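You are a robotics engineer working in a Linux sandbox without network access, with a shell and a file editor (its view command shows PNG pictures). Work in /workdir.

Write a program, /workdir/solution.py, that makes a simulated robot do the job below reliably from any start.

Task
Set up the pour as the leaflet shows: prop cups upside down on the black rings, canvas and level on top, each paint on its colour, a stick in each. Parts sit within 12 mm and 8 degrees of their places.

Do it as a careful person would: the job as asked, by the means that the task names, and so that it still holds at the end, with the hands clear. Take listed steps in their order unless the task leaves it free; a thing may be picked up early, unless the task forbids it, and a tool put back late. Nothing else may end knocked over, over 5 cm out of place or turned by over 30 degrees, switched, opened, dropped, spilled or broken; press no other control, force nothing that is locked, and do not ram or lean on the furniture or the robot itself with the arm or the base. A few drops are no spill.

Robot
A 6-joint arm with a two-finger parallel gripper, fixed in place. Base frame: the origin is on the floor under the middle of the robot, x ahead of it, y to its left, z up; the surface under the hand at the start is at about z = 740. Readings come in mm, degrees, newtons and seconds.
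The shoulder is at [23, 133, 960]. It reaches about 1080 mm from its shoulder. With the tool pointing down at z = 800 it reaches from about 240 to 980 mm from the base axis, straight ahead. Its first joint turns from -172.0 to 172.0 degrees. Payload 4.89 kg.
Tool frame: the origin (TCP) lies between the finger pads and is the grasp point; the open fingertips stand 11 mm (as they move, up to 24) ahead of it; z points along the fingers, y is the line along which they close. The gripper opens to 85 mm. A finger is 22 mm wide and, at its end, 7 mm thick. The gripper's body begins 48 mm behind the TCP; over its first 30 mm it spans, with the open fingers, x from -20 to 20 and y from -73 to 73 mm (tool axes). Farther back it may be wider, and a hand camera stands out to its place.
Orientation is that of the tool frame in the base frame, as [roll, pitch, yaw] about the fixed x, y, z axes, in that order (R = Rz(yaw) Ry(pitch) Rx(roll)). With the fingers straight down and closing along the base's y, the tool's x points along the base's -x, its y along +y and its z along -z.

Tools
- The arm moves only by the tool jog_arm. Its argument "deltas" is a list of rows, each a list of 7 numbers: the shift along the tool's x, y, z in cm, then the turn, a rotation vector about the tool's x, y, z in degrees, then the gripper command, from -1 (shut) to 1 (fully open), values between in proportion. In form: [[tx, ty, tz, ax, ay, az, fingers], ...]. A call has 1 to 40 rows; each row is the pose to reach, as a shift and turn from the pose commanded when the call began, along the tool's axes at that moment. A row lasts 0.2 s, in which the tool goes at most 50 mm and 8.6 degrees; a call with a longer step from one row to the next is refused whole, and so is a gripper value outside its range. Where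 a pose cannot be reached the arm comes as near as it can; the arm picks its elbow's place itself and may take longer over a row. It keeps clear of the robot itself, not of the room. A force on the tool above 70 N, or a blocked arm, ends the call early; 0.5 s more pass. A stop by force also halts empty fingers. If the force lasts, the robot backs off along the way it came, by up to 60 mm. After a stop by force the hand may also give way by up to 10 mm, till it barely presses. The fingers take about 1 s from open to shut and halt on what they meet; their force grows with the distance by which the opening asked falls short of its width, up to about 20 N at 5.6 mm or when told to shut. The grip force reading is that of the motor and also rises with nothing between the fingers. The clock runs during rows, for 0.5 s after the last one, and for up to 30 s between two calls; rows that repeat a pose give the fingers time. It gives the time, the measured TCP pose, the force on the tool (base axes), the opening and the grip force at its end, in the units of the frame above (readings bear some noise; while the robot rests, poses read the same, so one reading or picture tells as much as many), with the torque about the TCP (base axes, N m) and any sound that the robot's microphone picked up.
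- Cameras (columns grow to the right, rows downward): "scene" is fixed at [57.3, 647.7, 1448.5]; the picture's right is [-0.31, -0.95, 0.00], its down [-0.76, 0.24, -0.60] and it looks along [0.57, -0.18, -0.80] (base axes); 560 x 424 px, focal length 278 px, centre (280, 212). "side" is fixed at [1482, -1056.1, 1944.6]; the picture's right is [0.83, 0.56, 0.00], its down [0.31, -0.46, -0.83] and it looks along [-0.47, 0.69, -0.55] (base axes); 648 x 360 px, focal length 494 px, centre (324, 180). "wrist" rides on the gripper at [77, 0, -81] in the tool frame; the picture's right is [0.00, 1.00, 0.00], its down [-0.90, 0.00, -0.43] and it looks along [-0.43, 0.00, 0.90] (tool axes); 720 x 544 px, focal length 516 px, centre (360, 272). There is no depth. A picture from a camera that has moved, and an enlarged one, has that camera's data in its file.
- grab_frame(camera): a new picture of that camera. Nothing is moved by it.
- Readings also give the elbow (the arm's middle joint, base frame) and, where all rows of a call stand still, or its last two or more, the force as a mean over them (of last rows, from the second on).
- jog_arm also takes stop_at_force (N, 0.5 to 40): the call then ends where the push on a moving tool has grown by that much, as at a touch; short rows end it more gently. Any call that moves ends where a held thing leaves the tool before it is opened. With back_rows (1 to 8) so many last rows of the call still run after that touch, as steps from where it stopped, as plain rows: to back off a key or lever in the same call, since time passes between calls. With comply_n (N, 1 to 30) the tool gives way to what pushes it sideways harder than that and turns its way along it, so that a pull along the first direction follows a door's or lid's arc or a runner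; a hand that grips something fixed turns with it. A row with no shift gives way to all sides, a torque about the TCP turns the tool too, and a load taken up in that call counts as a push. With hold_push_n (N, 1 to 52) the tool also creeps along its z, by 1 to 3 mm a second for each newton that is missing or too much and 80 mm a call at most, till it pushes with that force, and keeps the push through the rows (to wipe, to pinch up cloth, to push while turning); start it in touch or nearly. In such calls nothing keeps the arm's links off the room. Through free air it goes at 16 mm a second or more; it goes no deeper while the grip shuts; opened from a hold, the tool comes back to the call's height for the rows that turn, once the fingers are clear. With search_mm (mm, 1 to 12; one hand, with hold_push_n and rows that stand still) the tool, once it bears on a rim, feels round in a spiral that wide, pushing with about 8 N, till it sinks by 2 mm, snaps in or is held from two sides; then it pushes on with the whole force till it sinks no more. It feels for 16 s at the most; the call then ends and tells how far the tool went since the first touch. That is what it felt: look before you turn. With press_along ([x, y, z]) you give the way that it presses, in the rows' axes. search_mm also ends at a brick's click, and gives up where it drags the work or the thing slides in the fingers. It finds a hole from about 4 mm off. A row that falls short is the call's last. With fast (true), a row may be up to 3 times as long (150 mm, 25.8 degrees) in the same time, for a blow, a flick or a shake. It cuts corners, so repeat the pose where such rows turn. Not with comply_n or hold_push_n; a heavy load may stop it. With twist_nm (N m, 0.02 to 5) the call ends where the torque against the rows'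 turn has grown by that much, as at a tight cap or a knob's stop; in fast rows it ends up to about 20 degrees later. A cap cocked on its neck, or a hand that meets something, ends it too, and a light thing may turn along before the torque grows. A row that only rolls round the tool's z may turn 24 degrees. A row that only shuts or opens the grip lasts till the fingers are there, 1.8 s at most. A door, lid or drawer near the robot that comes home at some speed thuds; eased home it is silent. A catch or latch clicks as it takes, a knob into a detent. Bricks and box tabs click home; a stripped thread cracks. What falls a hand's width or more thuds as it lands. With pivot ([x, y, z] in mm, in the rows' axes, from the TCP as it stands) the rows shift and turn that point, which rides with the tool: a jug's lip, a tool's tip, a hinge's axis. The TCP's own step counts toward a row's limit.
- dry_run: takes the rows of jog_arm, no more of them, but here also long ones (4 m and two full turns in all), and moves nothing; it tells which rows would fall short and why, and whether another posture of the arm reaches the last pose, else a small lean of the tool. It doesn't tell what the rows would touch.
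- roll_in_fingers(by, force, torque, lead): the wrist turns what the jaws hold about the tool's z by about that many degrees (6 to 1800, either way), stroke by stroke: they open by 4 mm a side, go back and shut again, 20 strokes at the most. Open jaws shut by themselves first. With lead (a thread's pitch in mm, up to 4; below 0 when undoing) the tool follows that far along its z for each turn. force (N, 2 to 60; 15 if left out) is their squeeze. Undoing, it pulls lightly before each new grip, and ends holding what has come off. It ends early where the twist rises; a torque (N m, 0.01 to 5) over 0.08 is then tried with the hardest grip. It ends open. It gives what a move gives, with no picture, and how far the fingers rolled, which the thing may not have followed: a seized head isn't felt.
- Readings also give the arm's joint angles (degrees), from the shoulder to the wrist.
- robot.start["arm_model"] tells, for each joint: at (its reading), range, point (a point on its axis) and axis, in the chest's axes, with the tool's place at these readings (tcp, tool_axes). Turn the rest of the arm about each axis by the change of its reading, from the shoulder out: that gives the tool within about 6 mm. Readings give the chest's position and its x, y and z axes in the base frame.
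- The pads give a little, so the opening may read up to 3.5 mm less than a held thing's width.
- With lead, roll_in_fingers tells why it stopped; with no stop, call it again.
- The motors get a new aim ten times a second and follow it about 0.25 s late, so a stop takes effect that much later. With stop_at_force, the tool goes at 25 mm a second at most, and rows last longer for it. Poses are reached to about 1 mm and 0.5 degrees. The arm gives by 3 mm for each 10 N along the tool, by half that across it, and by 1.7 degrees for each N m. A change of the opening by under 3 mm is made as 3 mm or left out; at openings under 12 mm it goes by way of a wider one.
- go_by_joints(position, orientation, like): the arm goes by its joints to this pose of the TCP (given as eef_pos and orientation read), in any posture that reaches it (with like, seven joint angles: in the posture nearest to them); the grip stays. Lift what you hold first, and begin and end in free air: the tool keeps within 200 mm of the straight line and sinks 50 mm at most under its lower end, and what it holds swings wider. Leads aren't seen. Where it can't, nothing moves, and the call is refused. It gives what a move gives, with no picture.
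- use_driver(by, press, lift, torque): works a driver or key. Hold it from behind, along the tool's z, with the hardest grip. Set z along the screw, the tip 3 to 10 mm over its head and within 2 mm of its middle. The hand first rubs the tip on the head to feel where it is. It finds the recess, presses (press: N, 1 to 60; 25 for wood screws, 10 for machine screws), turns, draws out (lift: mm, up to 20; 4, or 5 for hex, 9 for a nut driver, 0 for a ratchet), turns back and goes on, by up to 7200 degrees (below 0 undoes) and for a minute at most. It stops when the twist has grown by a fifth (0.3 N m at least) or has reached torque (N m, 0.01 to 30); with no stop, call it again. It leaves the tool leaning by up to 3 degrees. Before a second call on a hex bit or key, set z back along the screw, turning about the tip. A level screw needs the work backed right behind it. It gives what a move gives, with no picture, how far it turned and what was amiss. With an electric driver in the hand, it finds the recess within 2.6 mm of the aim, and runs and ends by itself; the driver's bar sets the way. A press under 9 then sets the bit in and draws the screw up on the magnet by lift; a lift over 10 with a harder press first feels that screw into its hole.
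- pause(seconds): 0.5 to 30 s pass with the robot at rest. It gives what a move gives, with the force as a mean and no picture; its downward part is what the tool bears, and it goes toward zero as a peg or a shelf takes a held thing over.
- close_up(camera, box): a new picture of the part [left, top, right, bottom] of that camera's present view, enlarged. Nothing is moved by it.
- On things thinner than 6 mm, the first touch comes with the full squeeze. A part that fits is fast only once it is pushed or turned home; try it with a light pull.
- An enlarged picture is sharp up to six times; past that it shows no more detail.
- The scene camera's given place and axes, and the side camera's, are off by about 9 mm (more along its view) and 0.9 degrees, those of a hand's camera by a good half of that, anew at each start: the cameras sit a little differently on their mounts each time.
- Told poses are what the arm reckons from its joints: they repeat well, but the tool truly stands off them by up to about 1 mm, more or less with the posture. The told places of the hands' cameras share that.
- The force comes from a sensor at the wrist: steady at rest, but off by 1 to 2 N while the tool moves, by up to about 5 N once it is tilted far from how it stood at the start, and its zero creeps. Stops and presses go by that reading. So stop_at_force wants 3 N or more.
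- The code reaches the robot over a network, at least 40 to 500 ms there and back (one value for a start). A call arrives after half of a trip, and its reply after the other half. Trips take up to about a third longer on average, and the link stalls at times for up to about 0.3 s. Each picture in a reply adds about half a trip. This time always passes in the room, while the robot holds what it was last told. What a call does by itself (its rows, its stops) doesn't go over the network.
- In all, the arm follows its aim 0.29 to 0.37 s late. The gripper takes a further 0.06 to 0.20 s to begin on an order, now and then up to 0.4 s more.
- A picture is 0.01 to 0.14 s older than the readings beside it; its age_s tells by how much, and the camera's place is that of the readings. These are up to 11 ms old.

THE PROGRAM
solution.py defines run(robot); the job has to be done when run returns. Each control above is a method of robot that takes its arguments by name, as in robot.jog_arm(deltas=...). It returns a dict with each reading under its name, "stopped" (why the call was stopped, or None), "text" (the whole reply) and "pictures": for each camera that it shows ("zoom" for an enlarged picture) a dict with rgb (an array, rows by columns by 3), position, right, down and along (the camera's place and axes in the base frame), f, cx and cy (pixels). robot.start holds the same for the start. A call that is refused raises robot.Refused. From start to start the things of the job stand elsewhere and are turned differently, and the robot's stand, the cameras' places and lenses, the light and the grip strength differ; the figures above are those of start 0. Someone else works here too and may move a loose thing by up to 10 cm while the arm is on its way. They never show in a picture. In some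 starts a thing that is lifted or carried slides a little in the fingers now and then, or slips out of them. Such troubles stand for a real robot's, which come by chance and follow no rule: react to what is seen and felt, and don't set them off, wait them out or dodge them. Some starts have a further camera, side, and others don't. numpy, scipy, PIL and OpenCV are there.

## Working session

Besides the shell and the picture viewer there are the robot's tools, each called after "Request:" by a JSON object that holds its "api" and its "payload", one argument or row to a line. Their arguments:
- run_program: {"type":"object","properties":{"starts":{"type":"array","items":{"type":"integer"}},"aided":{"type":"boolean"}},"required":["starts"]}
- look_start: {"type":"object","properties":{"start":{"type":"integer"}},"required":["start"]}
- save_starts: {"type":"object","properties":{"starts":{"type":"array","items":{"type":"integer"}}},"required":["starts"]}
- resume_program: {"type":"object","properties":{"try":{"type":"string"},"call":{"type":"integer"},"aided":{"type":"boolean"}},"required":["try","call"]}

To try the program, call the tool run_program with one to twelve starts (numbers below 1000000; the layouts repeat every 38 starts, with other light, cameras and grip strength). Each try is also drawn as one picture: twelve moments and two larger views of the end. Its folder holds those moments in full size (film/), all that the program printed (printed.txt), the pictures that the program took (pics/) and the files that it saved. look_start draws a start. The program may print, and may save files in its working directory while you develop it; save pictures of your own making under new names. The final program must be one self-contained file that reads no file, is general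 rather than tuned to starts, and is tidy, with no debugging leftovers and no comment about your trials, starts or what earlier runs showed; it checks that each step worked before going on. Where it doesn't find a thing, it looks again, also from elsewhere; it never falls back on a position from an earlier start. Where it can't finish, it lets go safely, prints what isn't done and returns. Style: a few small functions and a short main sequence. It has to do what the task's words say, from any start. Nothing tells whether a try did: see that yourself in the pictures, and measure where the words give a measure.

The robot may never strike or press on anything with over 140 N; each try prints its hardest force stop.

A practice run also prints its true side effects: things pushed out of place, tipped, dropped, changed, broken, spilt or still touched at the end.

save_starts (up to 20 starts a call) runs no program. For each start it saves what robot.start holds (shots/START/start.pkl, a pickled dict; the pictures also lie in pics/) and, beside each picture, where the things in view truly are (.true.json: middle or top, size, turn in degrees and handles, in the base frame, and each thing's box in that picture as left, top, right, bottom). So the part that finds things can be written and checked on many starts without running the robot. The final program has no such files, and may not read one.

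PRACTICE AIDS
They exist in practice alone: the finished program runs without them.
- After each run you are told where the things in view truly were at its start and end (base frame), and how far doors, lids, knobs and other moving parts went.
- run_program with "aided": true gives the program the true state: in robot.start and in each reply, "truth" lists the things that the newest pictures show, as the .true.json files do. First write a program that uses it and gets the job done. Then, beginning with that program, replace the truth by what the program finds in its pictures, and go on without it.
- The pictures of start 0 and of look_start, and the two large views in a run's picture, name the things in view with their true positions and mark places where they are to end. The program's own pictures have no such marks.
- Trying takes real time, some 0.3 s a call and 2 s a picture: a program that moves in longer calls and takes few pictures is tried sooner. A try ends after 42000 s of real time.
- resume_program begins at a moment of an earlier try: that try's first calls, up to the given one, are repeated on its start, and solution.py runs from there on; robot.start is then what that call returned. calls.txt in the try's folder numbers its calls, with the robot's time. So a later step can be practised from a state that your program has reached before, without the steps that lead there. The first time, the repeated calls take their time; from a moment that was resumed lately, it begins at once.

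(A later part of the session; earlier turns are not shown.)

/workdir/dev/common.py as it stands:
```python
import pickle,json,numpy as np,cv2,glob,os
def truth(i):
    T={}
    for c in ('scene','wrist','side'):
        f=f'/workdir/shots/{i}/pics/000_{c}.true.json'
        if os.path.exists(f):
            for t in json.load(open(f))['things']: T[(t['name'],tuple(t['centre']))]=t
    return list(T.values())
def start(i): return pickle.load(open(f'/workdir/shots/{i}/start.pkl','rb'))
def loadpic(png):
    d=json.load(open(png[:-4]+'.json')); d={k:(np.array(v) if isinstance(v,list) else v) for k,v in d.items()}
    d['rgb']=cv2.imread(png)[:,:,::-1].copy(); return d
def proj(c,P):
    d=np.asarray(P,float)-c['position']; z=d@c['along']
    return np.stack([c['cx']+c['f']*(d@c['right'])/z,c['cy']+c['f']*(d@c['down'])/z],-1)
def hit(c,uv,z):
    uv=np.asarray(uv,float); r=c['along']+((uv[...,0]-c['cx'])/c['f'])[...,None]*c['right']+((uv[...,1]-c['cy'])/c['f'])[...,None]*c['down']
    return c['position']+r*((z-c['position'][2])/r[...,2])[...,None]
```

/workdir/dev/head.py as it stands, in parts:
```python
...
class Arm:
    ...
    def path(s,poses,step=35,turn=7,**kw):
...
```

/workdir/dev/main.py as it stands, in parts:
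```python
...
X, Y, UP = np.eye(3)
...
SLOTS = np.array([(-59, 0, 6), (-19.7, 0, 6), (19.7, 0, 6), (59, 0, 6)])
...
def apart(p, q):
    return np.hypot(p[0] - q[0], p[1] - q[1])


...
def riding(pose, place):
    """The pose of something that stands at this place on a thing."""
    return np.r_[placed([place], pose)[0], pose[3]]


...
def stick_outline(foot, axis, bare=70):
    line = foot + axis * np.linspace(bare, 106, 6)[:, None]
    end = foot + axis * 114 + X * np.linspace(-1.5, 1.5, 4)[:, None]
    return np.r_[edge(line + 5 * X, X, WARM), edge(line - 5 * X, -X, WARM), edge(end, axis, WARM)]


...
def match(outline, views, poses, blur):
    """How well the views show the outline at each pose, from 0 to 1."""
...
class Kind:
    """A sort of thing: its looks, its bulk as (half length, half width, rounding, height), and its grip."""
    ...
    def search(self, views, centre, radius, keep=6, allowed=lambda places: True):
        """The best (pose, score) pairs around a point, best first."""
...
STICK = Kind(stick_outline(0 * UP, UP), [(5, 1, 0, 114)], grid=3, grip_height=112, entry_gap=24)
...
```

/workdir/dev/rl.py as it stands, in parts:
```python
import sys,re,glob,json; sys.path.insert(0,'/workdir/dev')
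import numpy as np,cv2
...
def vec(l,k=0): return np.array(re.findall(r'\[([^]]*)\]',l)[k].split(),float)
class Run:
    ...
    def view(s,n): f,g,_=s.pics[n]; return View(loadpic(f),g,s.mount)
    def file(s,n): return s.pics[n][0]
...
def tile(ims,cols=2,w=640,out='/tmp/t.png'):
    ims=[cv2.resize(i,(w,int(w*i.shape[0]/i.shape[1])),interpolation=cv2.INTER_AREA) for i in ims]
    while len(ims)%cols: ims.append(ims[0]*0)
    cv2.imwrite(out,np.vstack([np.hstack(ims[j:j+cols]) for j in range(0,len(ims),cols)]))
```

```bash
cd /workdir && python - <<'E'
import sys; sys.path.insert(0,'dev')
from rl import *
r=Run('029_start125')
ks=[k for k in r.pics if 125<k<178]
print([(k,r.pics[k][2][-40:]) for k in ks])
tile([cv2.imread(r.file(k)) for k in ks[:6]],3,560)
E
sed -n 520,540p runs/029_start125/log.txt | cut -c1-150; grep -n "part " runs/029_start125/log.txt
```

```text
[(133, 'add_stick/count_sticks/face/inspect/look'), (135, 'len_stick/find_fallen_stick/inspect/look'), (137, 'len_stick/find_fallen_stick/inspect/look'), (139, 'len_stick/find_fallen_stick/inspect/look'), (156, 'PIC add_stick/add_stick/stand_stick/look'), (158, 'stick/add_stick/stand_stick/inspect/look'), (165, 'add_stick/count_sticks/face/inspect/look'), (167, 'len_stick/find_fallen_stick/inspect/look'), (169, 'len_stick/find_fallen_stick/inspect/look'), (171, 'len_stick/find_fallen_stick/inspect/look'), (173, 'len_stick/find_fallen_stick/inspect/look'), (175, 'len_stick/find_fallen_stick/inspect/look'), (177, 'len_stick/find_fallen_stick/inspect/look')]
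      truth empty prop cup [282.0 873.0 768.0] -33.0 [55.0, 54.0, 56.0]
      truth empty prop cup [536.0 788.0 768.0] -64.0 [55.0, 54.0, 56.0]
      truth empty prop cup [430.0 866.0 768.0] -75.0 [55.0, 54.0, 56.0]
      truth oblong blank canvas [242.0 699.0 788.0] -38.0 [203.0, 152.0, 17.0]
      truth pocket level [619.0 708.0 754.0] -171.0 [100.0, 18.0, 28.0]
      truth pink banded cup [593.0 498.0 772.0] 5.0 [55.0, 54.0, 56.0]
      truth short stir stick [669.0 550.0 741.0] 134.0 [114.0, 10.0, 2.0]
      truth blue banded cup [653.0 443.0 772.0] 101.0 [55.0, 54.0, 56.0]
      truth short stir stick [799.0 484.0 803.0] -32.0 [114.0, 10.0, 2.0]
      truth purple banded cup [523.0 424.0 772.0] 107.0 [55.0, 54.0, 56.0]
      truth short stir stick [833.0 463.0 803.0] -29.0 [114.0, 10.0, 2.0]
      truth teal banded cup [582.0 368.0 772.0] 7.0 [55.0, 54.0, 56.0]
      truth short stir stick [867.0 442.0 803.0] -33.0 [114.0, 10.0, 2.0]
      truth stick holder [815.0 474.0 758.0] -32.0 [170.0, 50.0, 36.0]
    saw tray [495.8 519.7 744.0 316.7] d0.7 s0.46 
    saw paint cup [523.4 423.4 744.0 316.6] d0.4 s0.50 
    saw paint cup [652.7 443.2 744.0 316.6] d0.7 s0.53 
    saw paint cup [593.4 497.3 744.0 316.6] d0.5 s0.55 
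    saw level [618.5 707.0 740.0 188.4] d0.2 s0.58 
    saw stick holder [815.2 473.5 740.0 148.3] d1.0 s0.46 
  FALLEN [708 508 743] [628 589 743] mid [668 549 743] ways [(134, -40, 90), (134, -40, 90), (-45, -40, 90)]
126:  part tray [496.0 519.6 744.0 316.6]
127:  part canvas [241.4 697.6 780.0 142.3]
128:  part prop cup [536.4 786.9 740.0 0.0]
129:  part prop cup [373.4 779.9 740.0 0.0]
130:  part prop cup [281.9 872.6 740.0 0.0]
131:  part prop cup [429.9 865.7 740.0 0.0]
132:  part paint cup [765.4 352.9 740.0 0.0]
133:  part paint cup [701.0 192.7 740.0 0.0]
134:  part paint cup [858.9 128.0 740.0 0.0]
135:  part paint cup [957.8 400.7 740.0 0.0]
136:  part level [618.3 707.1 740.0 188.6]
137:  part stick holder [813.7 475.2 740.0 148.0]
138:  part leaflet [858.3 742.4 740.0 308.1]
139:  part block [241.4 697.6 740.0 142.3]
```

View /tmp/t.png

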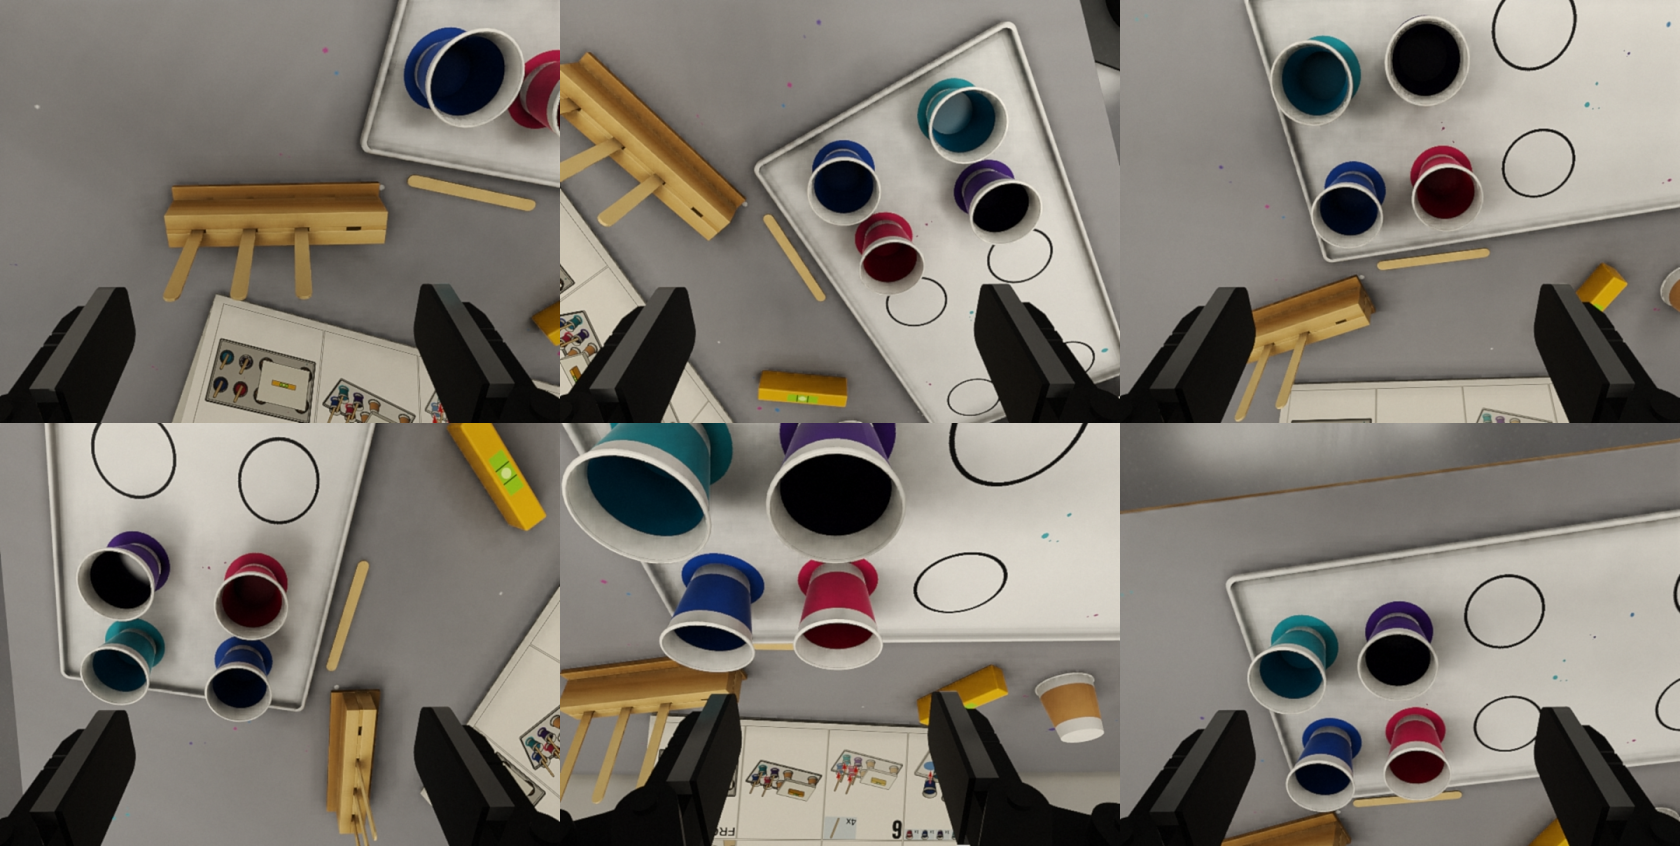

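```bash
cd /workdir && for s in 128 130 126; do echo == $s; grep -n -E "FALLEN|RESULT|DROP|pick_up_stick/(move|grip)" runs/029_start$s/log.txt | grep -v pau0 | sed 's/add_stick\///g' | cut -c1-150 | head -32; done
```

```text
== 128
380:  DROP stick 14 24
464:  FALLEN [529 448 743] [452 531 755] mid [490 489 749] ways [(-47, -48, 95), (-47, -48, 95)]
466:125 t338 jog2 pick_up_stick/move [528 449 830] [180 -48 133] F [1.6 -2.4 -1.9] g24.4/0.0  
467:126 t341 jog7 pick_up_stick/move [526 450 777] [180 -48 133] F [1.8 -3.0 -1.5] g24.4/0.1  
468:127 t344 jog12 pick_up_stick/move [527 450 768] [180 -48 133] F [1.7 -3.0 -1.0] g24.4/0.1 STOP:stopped in row 8: the force on the tool changed by 
469:128 t345 jog1 pick_up_stick/grip [527 450 768] [180 -48 133] F [2.2 -3.5 -1.3] g2.0/14.8  
520:  RESULT ok
547:  DROP stick 13 31
627:  FALLEN [602 450 743] [536 543 743] mid [569 497 743] ways [(125, -40, 90), (-54, -40, 90), (125, -40, 90), (-54, -40, 90)]
630:167 t443 jog2 pick_up_stick/move [538 541 830] [-180 -40 -54] F [-1.6 0.8 2.3] g24.0/0.0  
631:168 t446 jog7 pick_up_stick/move [537 541 778] [-180 -40 -54] F [-1.5 1.2 3.2] g24.0/0.0  
632:169 t447 jog12 pick_up_stick/move [538 541 778] [180 -40 -54] F [-1.5 1.3 3.2] g24.0/0.1 STOP:stopped in row 3: the force on the tool changed by a
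633:170 t449 jog1 pick_up_stick/grip [538 541 778] [-180 -40 -54] F [-1.5 1.2 2.4] g0.0/16.6  
831:  FALLEN [536 543 743] [602 450 743] mid [569 497 743] ways [(-54, -40, 90), (125, -40, 90), (-54, -40, 90), (125, -40, 90)]
834:205 t557 jog2 pick_up_stick/move [538 540 830] [180 -40 -54] F [-1.7 1.1 2.5] g23.6/0.1  
835:206 t560 jog7 pick_up_stick/move [539 540 778] [180 -40 -54] F [-1.5 1.2 2.2] g23.6/0.0  
836:207 t562 jog12 pick_up_stick/move [539 540 777] [180 -40 -54] F [-0.7 2.1 2.2] g23.6/0.1 STOP:stopped in row 4: the force on the tool changed by a
837:208 t563 jog1 pick_up_stick/grip [538 540 777] [180 -40 -54] F [-1.1 1.4 2.3] g0.0/16.3  
1105:  FALLEN [536 543 743] [602 450 743] mid [569 496 743] ways [(-54, -40, 90), (125, -40, 90), (-54, -40, 90), (125, -40, 90)]
1107:248 t690 jog2 pick_up_stick/move [588 469 831] [-180 -40 126] F [1.1 -2.4 -2.0] g24.0/0.1  
1108:249 t693 jog7 pick_up_stick/move [588 469 777] [-180 -40 126] F [1.3 -2.3 -0.9] g24.0/0.0  
1109:250 t694 jog12 pick_up_stick/move [588 469 777] [-180 -40 126] F [1.3 -2.4 -1.1] g24.0/0.1 STOP:stopped in row 3: the force on the tool changed b
1110:251 t695 jog1 pick_up_stick/grip [588 469 777] [-180 -40 126] F [1.4 -2.7 -1.3] g0.0/16.0  
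1449:  FALLEN [536 543 743] [602 450 743] mid [569 496 743] ways [(-54, -40, 90), (125, -40, 90), (-54, -40, 90), (125, -40, 90)]
1452:298 t858 jog2 pick_up_stick/move [550 524 830] [180 -40 -54] F [-2.0 1.5 2.5] g23.6/0.1  
1453:299 t861 jog7 pick_up_stick/move [550 524 778] [180 -40 -54] F [-1.9 1.3 2.4] g23.6/0.0  
1454:300 t862 jog12 pick_up_stick/move [550 524 777] [180 -40 -54] F [-1.8 1.1 3.2] g23.6/0.2 STOP:stopped in row 4: the force on the tool changed by 
1455:301 t864 jog1 pick_up_stick/grip [550 524 777] [-180 -40 -54] F [-1.7 1.2 2.4] g0.0/17.0  
1866:  FALLEN [536 543 743] [602 451 743] mid [569 497 743] ways [(-54, -40, 90), (125, -40, 90), (-54, -40, 90), (125, -40, 90)]
1868:353 t1044 jog2 pick_up_stick/move [601 453 830] [-180 -39 126] F [0.9 -2.7 -1.7] g24.4/0.1  
1869:354 t1048 jog7 pick_up_stick/move [599 454 778] [-180 -39 126] F [0.8 -2.5 -1.8] g24.4/0.0  
1870:355 t1049 jog12 pick_up_stick/move [599 454 777] [-180 -39 126] F [0.5 -2.9 -1.5] g24.4/0.6 STOP:stopped in row 4: the force on the tool changed 
== 130
369:  DROP stick 7 20
466:  FALLEN [503 227 743] [588 303 743] mid [546 265 743] ways [(42, -40, 90), (-137, -40, 90), (42, -40, 90), (-137, -48, 90)]
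468:121 t299 jog2 pick_up_stick/move [586 300 830] [180 -40 -138] F [1.0 2.5 1.4] g23.9/0.0  
469:122 t302 jog7 pick_up_stick/move [585 301 778] [180 -40 -138] F [0.4 2.9 1.2] g23.9/0.1  
470:123 t304 jog12 pick_up_stick/move [585 301 766] [-180 -40 -138] F [0.7 2.4 1.8] g23.9/0.0 STOP:stopped in row 11: the force on the tool changed by
471:124 t306 jog1 pick_up_stick/grip [585 301 766] [-180 -40 -138] F [0.8 2.8 2.2] g10.1/44.2  
501:  RESULT ok
529:  DROP stick 16 18
789:  RESULT a stick does not stay in its cup
== 126
421:  DROP stick 7 20
519:  FALLEN [642 194 743] [731 265 743] mid [687 229 743] ways [(38, -40, 90), (-141, -40, 90), (38, -40, 90), (-141, -40, 90)]
521:121 t311 jog2 pick_up_stick/move [729 263 830] [180 -40 -142] F [-2.9 1.3 0.0] g24.4/0.1  
522:122 t314 jog7 pick_up_stick/move [728 262 778] [180 -40 -142] F [-2.4 1.2 -0.3] g24.4/0.1  
523:123 t317 jog12 pick_up_stick/move [728 262 765] [180 -40 -142] F [-2.4 1.4 0.6] g24.4/0.1 STOP:stopped in row 12: the force on the tool changed by
524:124 t318 jog1 pick_up_stick/grip [728 262 766] [180 -40 -142] F [-2.1 1.3 0.7] g10.1/31.9  
557:  RESULT ok
584:  DROP stick 11 19
679:  FALLEN [604 322 743] [703 266 755] mid [654 294 749] ways [(-29, -40, 84), (-29, -40, 84)]
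681:160 t397 jog2 pick_up_stick/move [700 268 831] [180 -40 150] F [-0.4 0.9 -2.6] g23.5/0.1  
682:161 t400 jog7 pick_up_stick/move [699 268 777] [180 -40 150] F [-0.4 1.5 -1.8] g23.5/0.1  
683:162 t403 jog12 pick_up_stick/move [700 268 765] [180 -40 150] F [0.0 1.3 -1.2] g23.5/0.0 STOP:stopped in row 12: the force on the tool changed by 
684:163 t404 jog1 pick_up_stick/grip [700 268 766] [180 -40 150] F [0.1 1.0 -1.5] g10.1/32.3  
717:  RESULT ok
744:  DROP stick 2 21
823:  RESULT ok
850:  DROP stick 17 19
948:  FALLEN [687 319 743] [611 272 813] mid [649 295 778] ways []
949:  RESULT a stick that fell is out of reach
```

```bash
cd /workdir && python - <<'E'
import sys; sys.path.insert(0,'dev')
from rl import *
ims=[]
r=Run('029_start128')
ks=[k for k in r.pics if 150<k<167]; print([(k,r.pics[k][2][-40:]) for k in ks]); ims+=[cv2.imread(r.file(k)) for k in ks[-3:-1]]
r=Run('029_start126')
ks=list(r.pics)[-3:-1]; print([(k,r.pics[k][2][-40:]) for k in ks]); ims+=[cv2.imread(r.file(k)) for k in ks]
r=Run('029_start130')
ks=list(r.pics)[-2:]; print([(k,r.pics[k][2][-40:]) for k in ks]); ims+=[cv2.imread(r.file(k)) for k in ks]
tile(ims,3,560)
E
sed -n '529,789p' runs/029_start130/log.txt | grep -v -E "truth|saw|pau0" | sed 's/add_stick\///g' | cut -c1-130 | head -60
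```

```text
[(158, 'add_stick/count_sticks/face/inspect/look'), (160, 'len_stick/find_fallen_stick/inspect/look'), (162, 'len_stick/find_fallen_stick/inspect/look'), (164, 'len_stick/find_fallen_stick/inspect/look')]
[(228, 'len_stick/find_fallen_stick/inspect/look'), (230, 'len_stick/find_fallen_stick/inspect/look')]
[(211, ' PIC add_stick/add_stick/draw_stick/look'), (222, 'add_stick/count_sticks/face/inspect/look')]
  DROP stick 16 18
145 t346 jog18 stand_stick/_travel2/travel/jog [452 288 927] [-180 8 -129] F [0.5 0.3 -0.1] g27.5/0.0  
146 t348 jog3 stand_stick/_travel2/travel/jog [452 288 927] [-180 8 -129] F [0.6 -0.1 -0.1] g0.0/35.5  
147 t349 jog1 let_go/grip [452 287 927] [-180 8 -129] F [0.6 -0.1 -0.2] g23.9/0.1  
150 t353 jog4 let_go/move [452 288 967] [-180 8 -129] F [0.3 0.0 0.0] g23.9/0.1  
151 t357 jog17 count_sticks/face/inspect/_travel2/travel [667 267 964] [180 0 -128] F [-0.1 -0.2 0.1] g85.3/0.0  
152 PIC count_sticks/face/inspect/look
153 t360 jog8 draw_stick/_travel2/travel [696 332 898] [180 8 -129] F [-0.1 -0.3 -0.1] g50.4/0.0  
154 t361 jog2 draw_stick/move [695 332 898] [180 8 -129] F [-0.4 -0.3 -0.3] g50.4/0.1  
155 PIC draw_stick/look
156 t363 jog2 draw_stick/take/move [698 340 898] [180 8 -129] F [0.0 -0.2 -0.2] g24.4/0.1  
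157 t365 jog6 draw_stick/take/move [699 339 858] [180 8 -129] F [-0.5 -0.1 -0.2] g24.4/0.0  
158 t366 jog1 draw_stick/take/grip [699 339 858] [180 8 -129] F [-0.5 -0.3 0.2] g0.0/31.9  
161 t370 jog1 let_go/grip [699 339 858] [180 8 -129] F [-0.8 -0.4 0.0] g23.9/0.0  
164 t374 jog4 let_go/move [699 339 898] [180 8 -129] F [0.3 -0.4 -0.4] g23.9/0.0  
165 t376 jog9 count_sticks/face/inspect/_travel2/travel [668 267 965] [180 0 -129] F [0.3 0.7 0.0] g85.3/0.0  
166 PIC count_sticks/face/inspect/look
167 t379 jog8 draw_stick/_travel2/travel [695 332 898] [-180 8 -129] F [0.0 -0.1 0.0] g50.4/0.1  
168 t380 jog2 draw_stick/move [695 331 898] [-180 8 -129] F [-0.1 0.1 0.1] g50.4/0.1  
169 PIC draw_stick/look
170 t382 jog2 draw_stick/take/move [699 341 898] [180 8 -129] F [-0.1 -0.1 0.0] g24.4/0.1  
171 t385 jog6 draw_stick/take/move [699 340 857] [180 8 -129] F [-0.7 0.0 0.0] g24.4/0.0  
172 t386 jog1 draw_stick/take/grip [699 340 857] [180 8 -129] F [-0.6 0.2 0.1] g0.0/32.0  
175 t390 jog1 let_go/grip [699 340 857] [180 8 -129] F [-0.7 0.2 0.0] g23.9/0.0  
178 t393 jog4 let_go/move [699 340 898] [180 8 -129] F [-0.1 -0.1 -0.1] g23.9/0.2  
179 t397 jog9 count_sticks/face/inspect/_travel2/travel [668 266 965] [-180 0 -129] F [-0.3 0.5 0.0] g85.3/0.0  
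180 PIC count_sticks/face/inspect/look
181 t400 jog8 draw_stick/_travel2/travel [695 332 898] [180 8 -129] F [-0.4 0.2 0.3] g50.0/0.1  
182 t401 jog2 draw_stick/move [695 332 898] [180 8 -129] F [-0.5 0.3 0.0] g50.0/0.0  
183 PIC draw_stick/look
184 t402 jog2 draw_stick/take/move [700 340 898] [180 8 -129] F [-0.4 -0.4 -0.2] g23.9/0.0  
185 t405 jog5 draw_stick/take/move [700 341 858] [180 8 -129] F [0.1 -0.3 0.4] g23.9/0.0  
186 t406 jog1 draw_stick/take/grip [700 341 858] [180 8 -129] F [-0.2 -0.6 0.6] g0.0/35.1  
189 t410 jog1 let_go/grip [700 341 858] [180 8 -129] F [0.2 -0.4 0.6] g23.9/0.2  
192 t413 jog4 let_go/move [699 340 898] [180 8 -129] F [0.0 0.0 -0.4] g23.9/0.0  
193 t416 jog9 count_sticks/face/inspect/_travel2/travel [668 266 964] [-180 0 -129] F [0.0 0.3 0.0] g85.3/0.0  
194 PIC count_sticks/face/inspect/look
195 t420 jog8 draw_stick/_travel2/travel [695 332 898] [180 8 -129] F [-0.3 -0.4 -0.3] g50.4/0.1  
196 t421 jog2 draw_stick/move [695 332 898] [180 8 -129] F [-0.2 -0.6 0.0] g50.4/0.1  
197 PIC draw_stick/look
198 t422 jog2 draw_stick/take/move [699 339 898] [180 8 -129] F [-0.5 -0.4 0.1] g24.4/0.0  
199 t425 jog5 draw_stick/take/move [699 340 858] [180 8 -129] F [-0.2 0.0 -0.1] g24.4/0.0  
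200 t426 jog1 draw_stick/take/grip [699 340 858] [180 8 -129] F [-0.2 0.1 -0.1] g0.0/32.2  
203 t430 jog1 let_go/grip [699 340 858] [180 8 -129] F [0.1 -0.1 -0.1] g23.9/0.1  
206 t433 jog4 let_go/move [699 340 898] [180 8 -129] F [0.2 0.2 -0.4] g23.9/0.1  
207 t436 jog9 count_sticks/face/inspect/_travel2/travel [668 266 965] [-180 0 -129] F [0.0 0.1 -0.1] g85.3/0.0  
208 PIC count_sticks/face/inspect/look
209 t439 jog8 draw_stick/_travel2/travel [695 332 898] [180 8 -129] F [-0.3 0.2 0.3] g50.4/0.0  
210 t440 jog2 draw_stick/move [695 332 898] [180 8 -129] F [-0.2 0.2 0.1] g50.4/0.1  
211 PIC draw_stick/look
212 t442 jog2 draw_stick/take/move [699 339 898] [180 8 -129] F [-0.1 -0.2 -0.1] g24.4/0.1  
213 t444 jog5 draw_stick/take/move [698 339 858] [180 8 -129] F [0.3 0.1 0.0] g24.4/0.2  
214 t446 jog1 draw_stick/take/grip [698 339 858] [180 8 -129] F [0.2 -0.1 0.1] g0.0/32.0  
217 t449 jog1 let_go/grip [698 339 858] [180 8 -129] F [0.3 -0.3 -0.2] g23.9/0.0  
220 t453 jog4 let_go/move [698 340 898] [-180 8 -129] F [0.1 0.1 0.2] g23.9/0.1  
221 t456 jog9 count_sticks/face/inspect/_travel2/travel [668 266 965] [180 -0 -129] F [0.3 0.6 -0.2] g85.3/0.2  
222 PIC count_sticks/face/inspect/look
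  RESULT a stick does not stay in its cup
```

View /tmp/t.png

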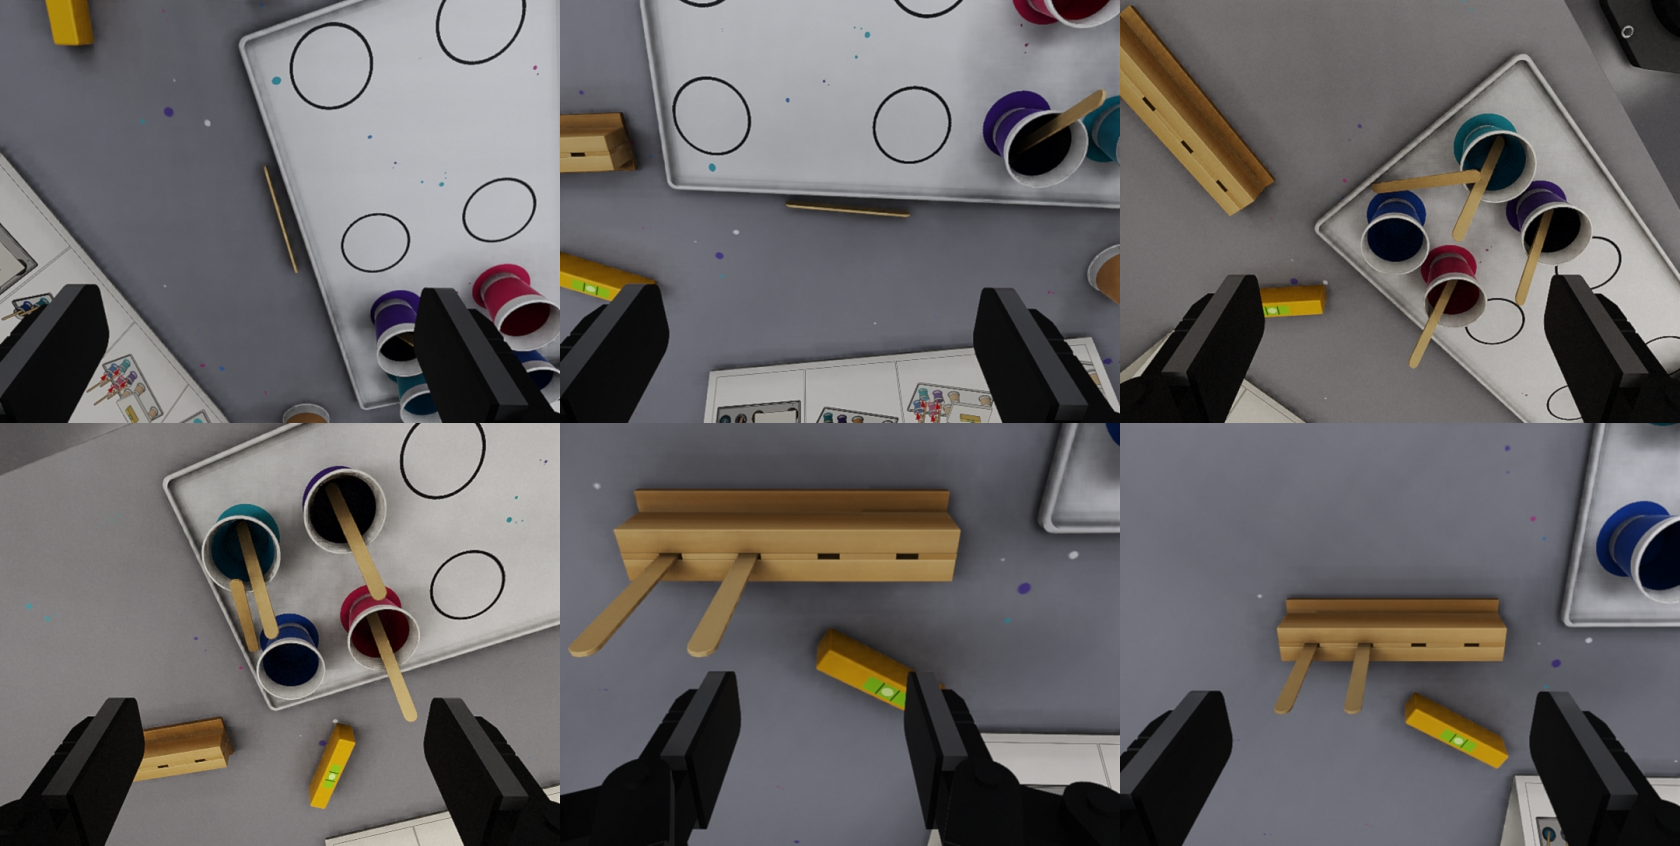

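```bash
cd /workdir && cat > /tmp/slots.py <<'E'
import sys; sys.path.insert(0,'/workdir/dev')
from rl import *
import os,pickle
out=[]
for d in sorted(glob.glob('/workdir/runs/02[6-9]*')):
    r=Run(os.path.basename(d))
    for k,(f,g,l) in r.pics.items():
        if 'count_sticks' not in l: continue
        i=r.L.index(l); T=[]; H=None
        for m in r.L[i+1:]:
            if not m.startswith('  '): break
            if 'truth short stir' in m: T.append(vec(m))
            if 'saw stick holder' in m: H=vec(m)
        if H is None or not T: continue
        v=r.view(k)
        for s in SLOTS:
            p=riding(H,s); full=any(apart(t,p)<12 and t[2]>795 for t in T)
            out.append((d[-12:],k,full,v,p))
print(len(out))
def test(kind,name):
    sc=np.array([kind.search([v],p,6,1)[0][1] for _,_,_,v,p in out]); f=np.array([o[2] for o in out])
    print(name,'full',np.sort(sc[f])[:8].round(2).tolist(),'empty',np.sort(sc[~f])[-8:].round(2).tolist())
test(STICK,'now')
for bare in (40,55):
    test(Kind(stick_outline(0*UP,UP,bare),grid=3),bare)
def both(v,p):
    pose,s=STICK.search([v],p,6,1)[0]; o=STICK.outline
    return min(match(o[:6],[v],pose,2),match(o[6:12],[v],pose,2))
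sc=np.array([both(v,p) for _,_,_,v,p in out]); f=np.array([o[2] for o in out])
print('both','full',np.sort(sc[f])[:8].round(2).tolist(),'empty',np.sort(sc[~f])[-8:].round(2).tolist())
E
python /tmp/slots.py
```

```text
Traceback (most recent call last):
  File "/tmp/slots.py", line 6, in <module>
    r=Run(os.path.basename(d))
  File "/workdir/dev/rl.py", line 10, in __init__
    s.mount=[vec(l) for l in s.L if l.startswith('  mount')][0]
            ~~~~~~~~~~~~~~~~~~~~~~~~~~~~~~~~~~~~~~~~~~~~~~~~^^^
IndexError: list index out of range
```

```bash
cd /workdir && sed -i "s/02\[6-9\]\*/02[89]*/" /tmp/slots.py && python /tmp/slots.py
```

```text
96
now full [0.6, 0.76, 0.77, 0.77, 0.78, 0.78, 0.78, 0.78] empty [0.0, 0.0, 0.41, 0.41, 0.42, 0.43, 0.44, 0.44]
40 full [0.39, 0.59, 0.6, 0.6, 0.6, 0.6, 0.61, 0.61] empty [0.03, 0.03, 0.1, 0.1, 0.1, 0.1, 0.32, 0.34]
55 full [0.48, 0.75, 0.75, 0.75, 0.76, 0.76, 0.76, 0.77] empty [0.02, 0.02, 0.09, 0.1, 0.1, 0.1, 0.1, 0.1]
both full [0.73, 0.77, 0.77, 0.77, 0.77, 0.79, 0.79, 0.79] empty [0.0, 0.0, 0.13, 0.13, 0.13, 0.13, 0.13, 0.13]
```

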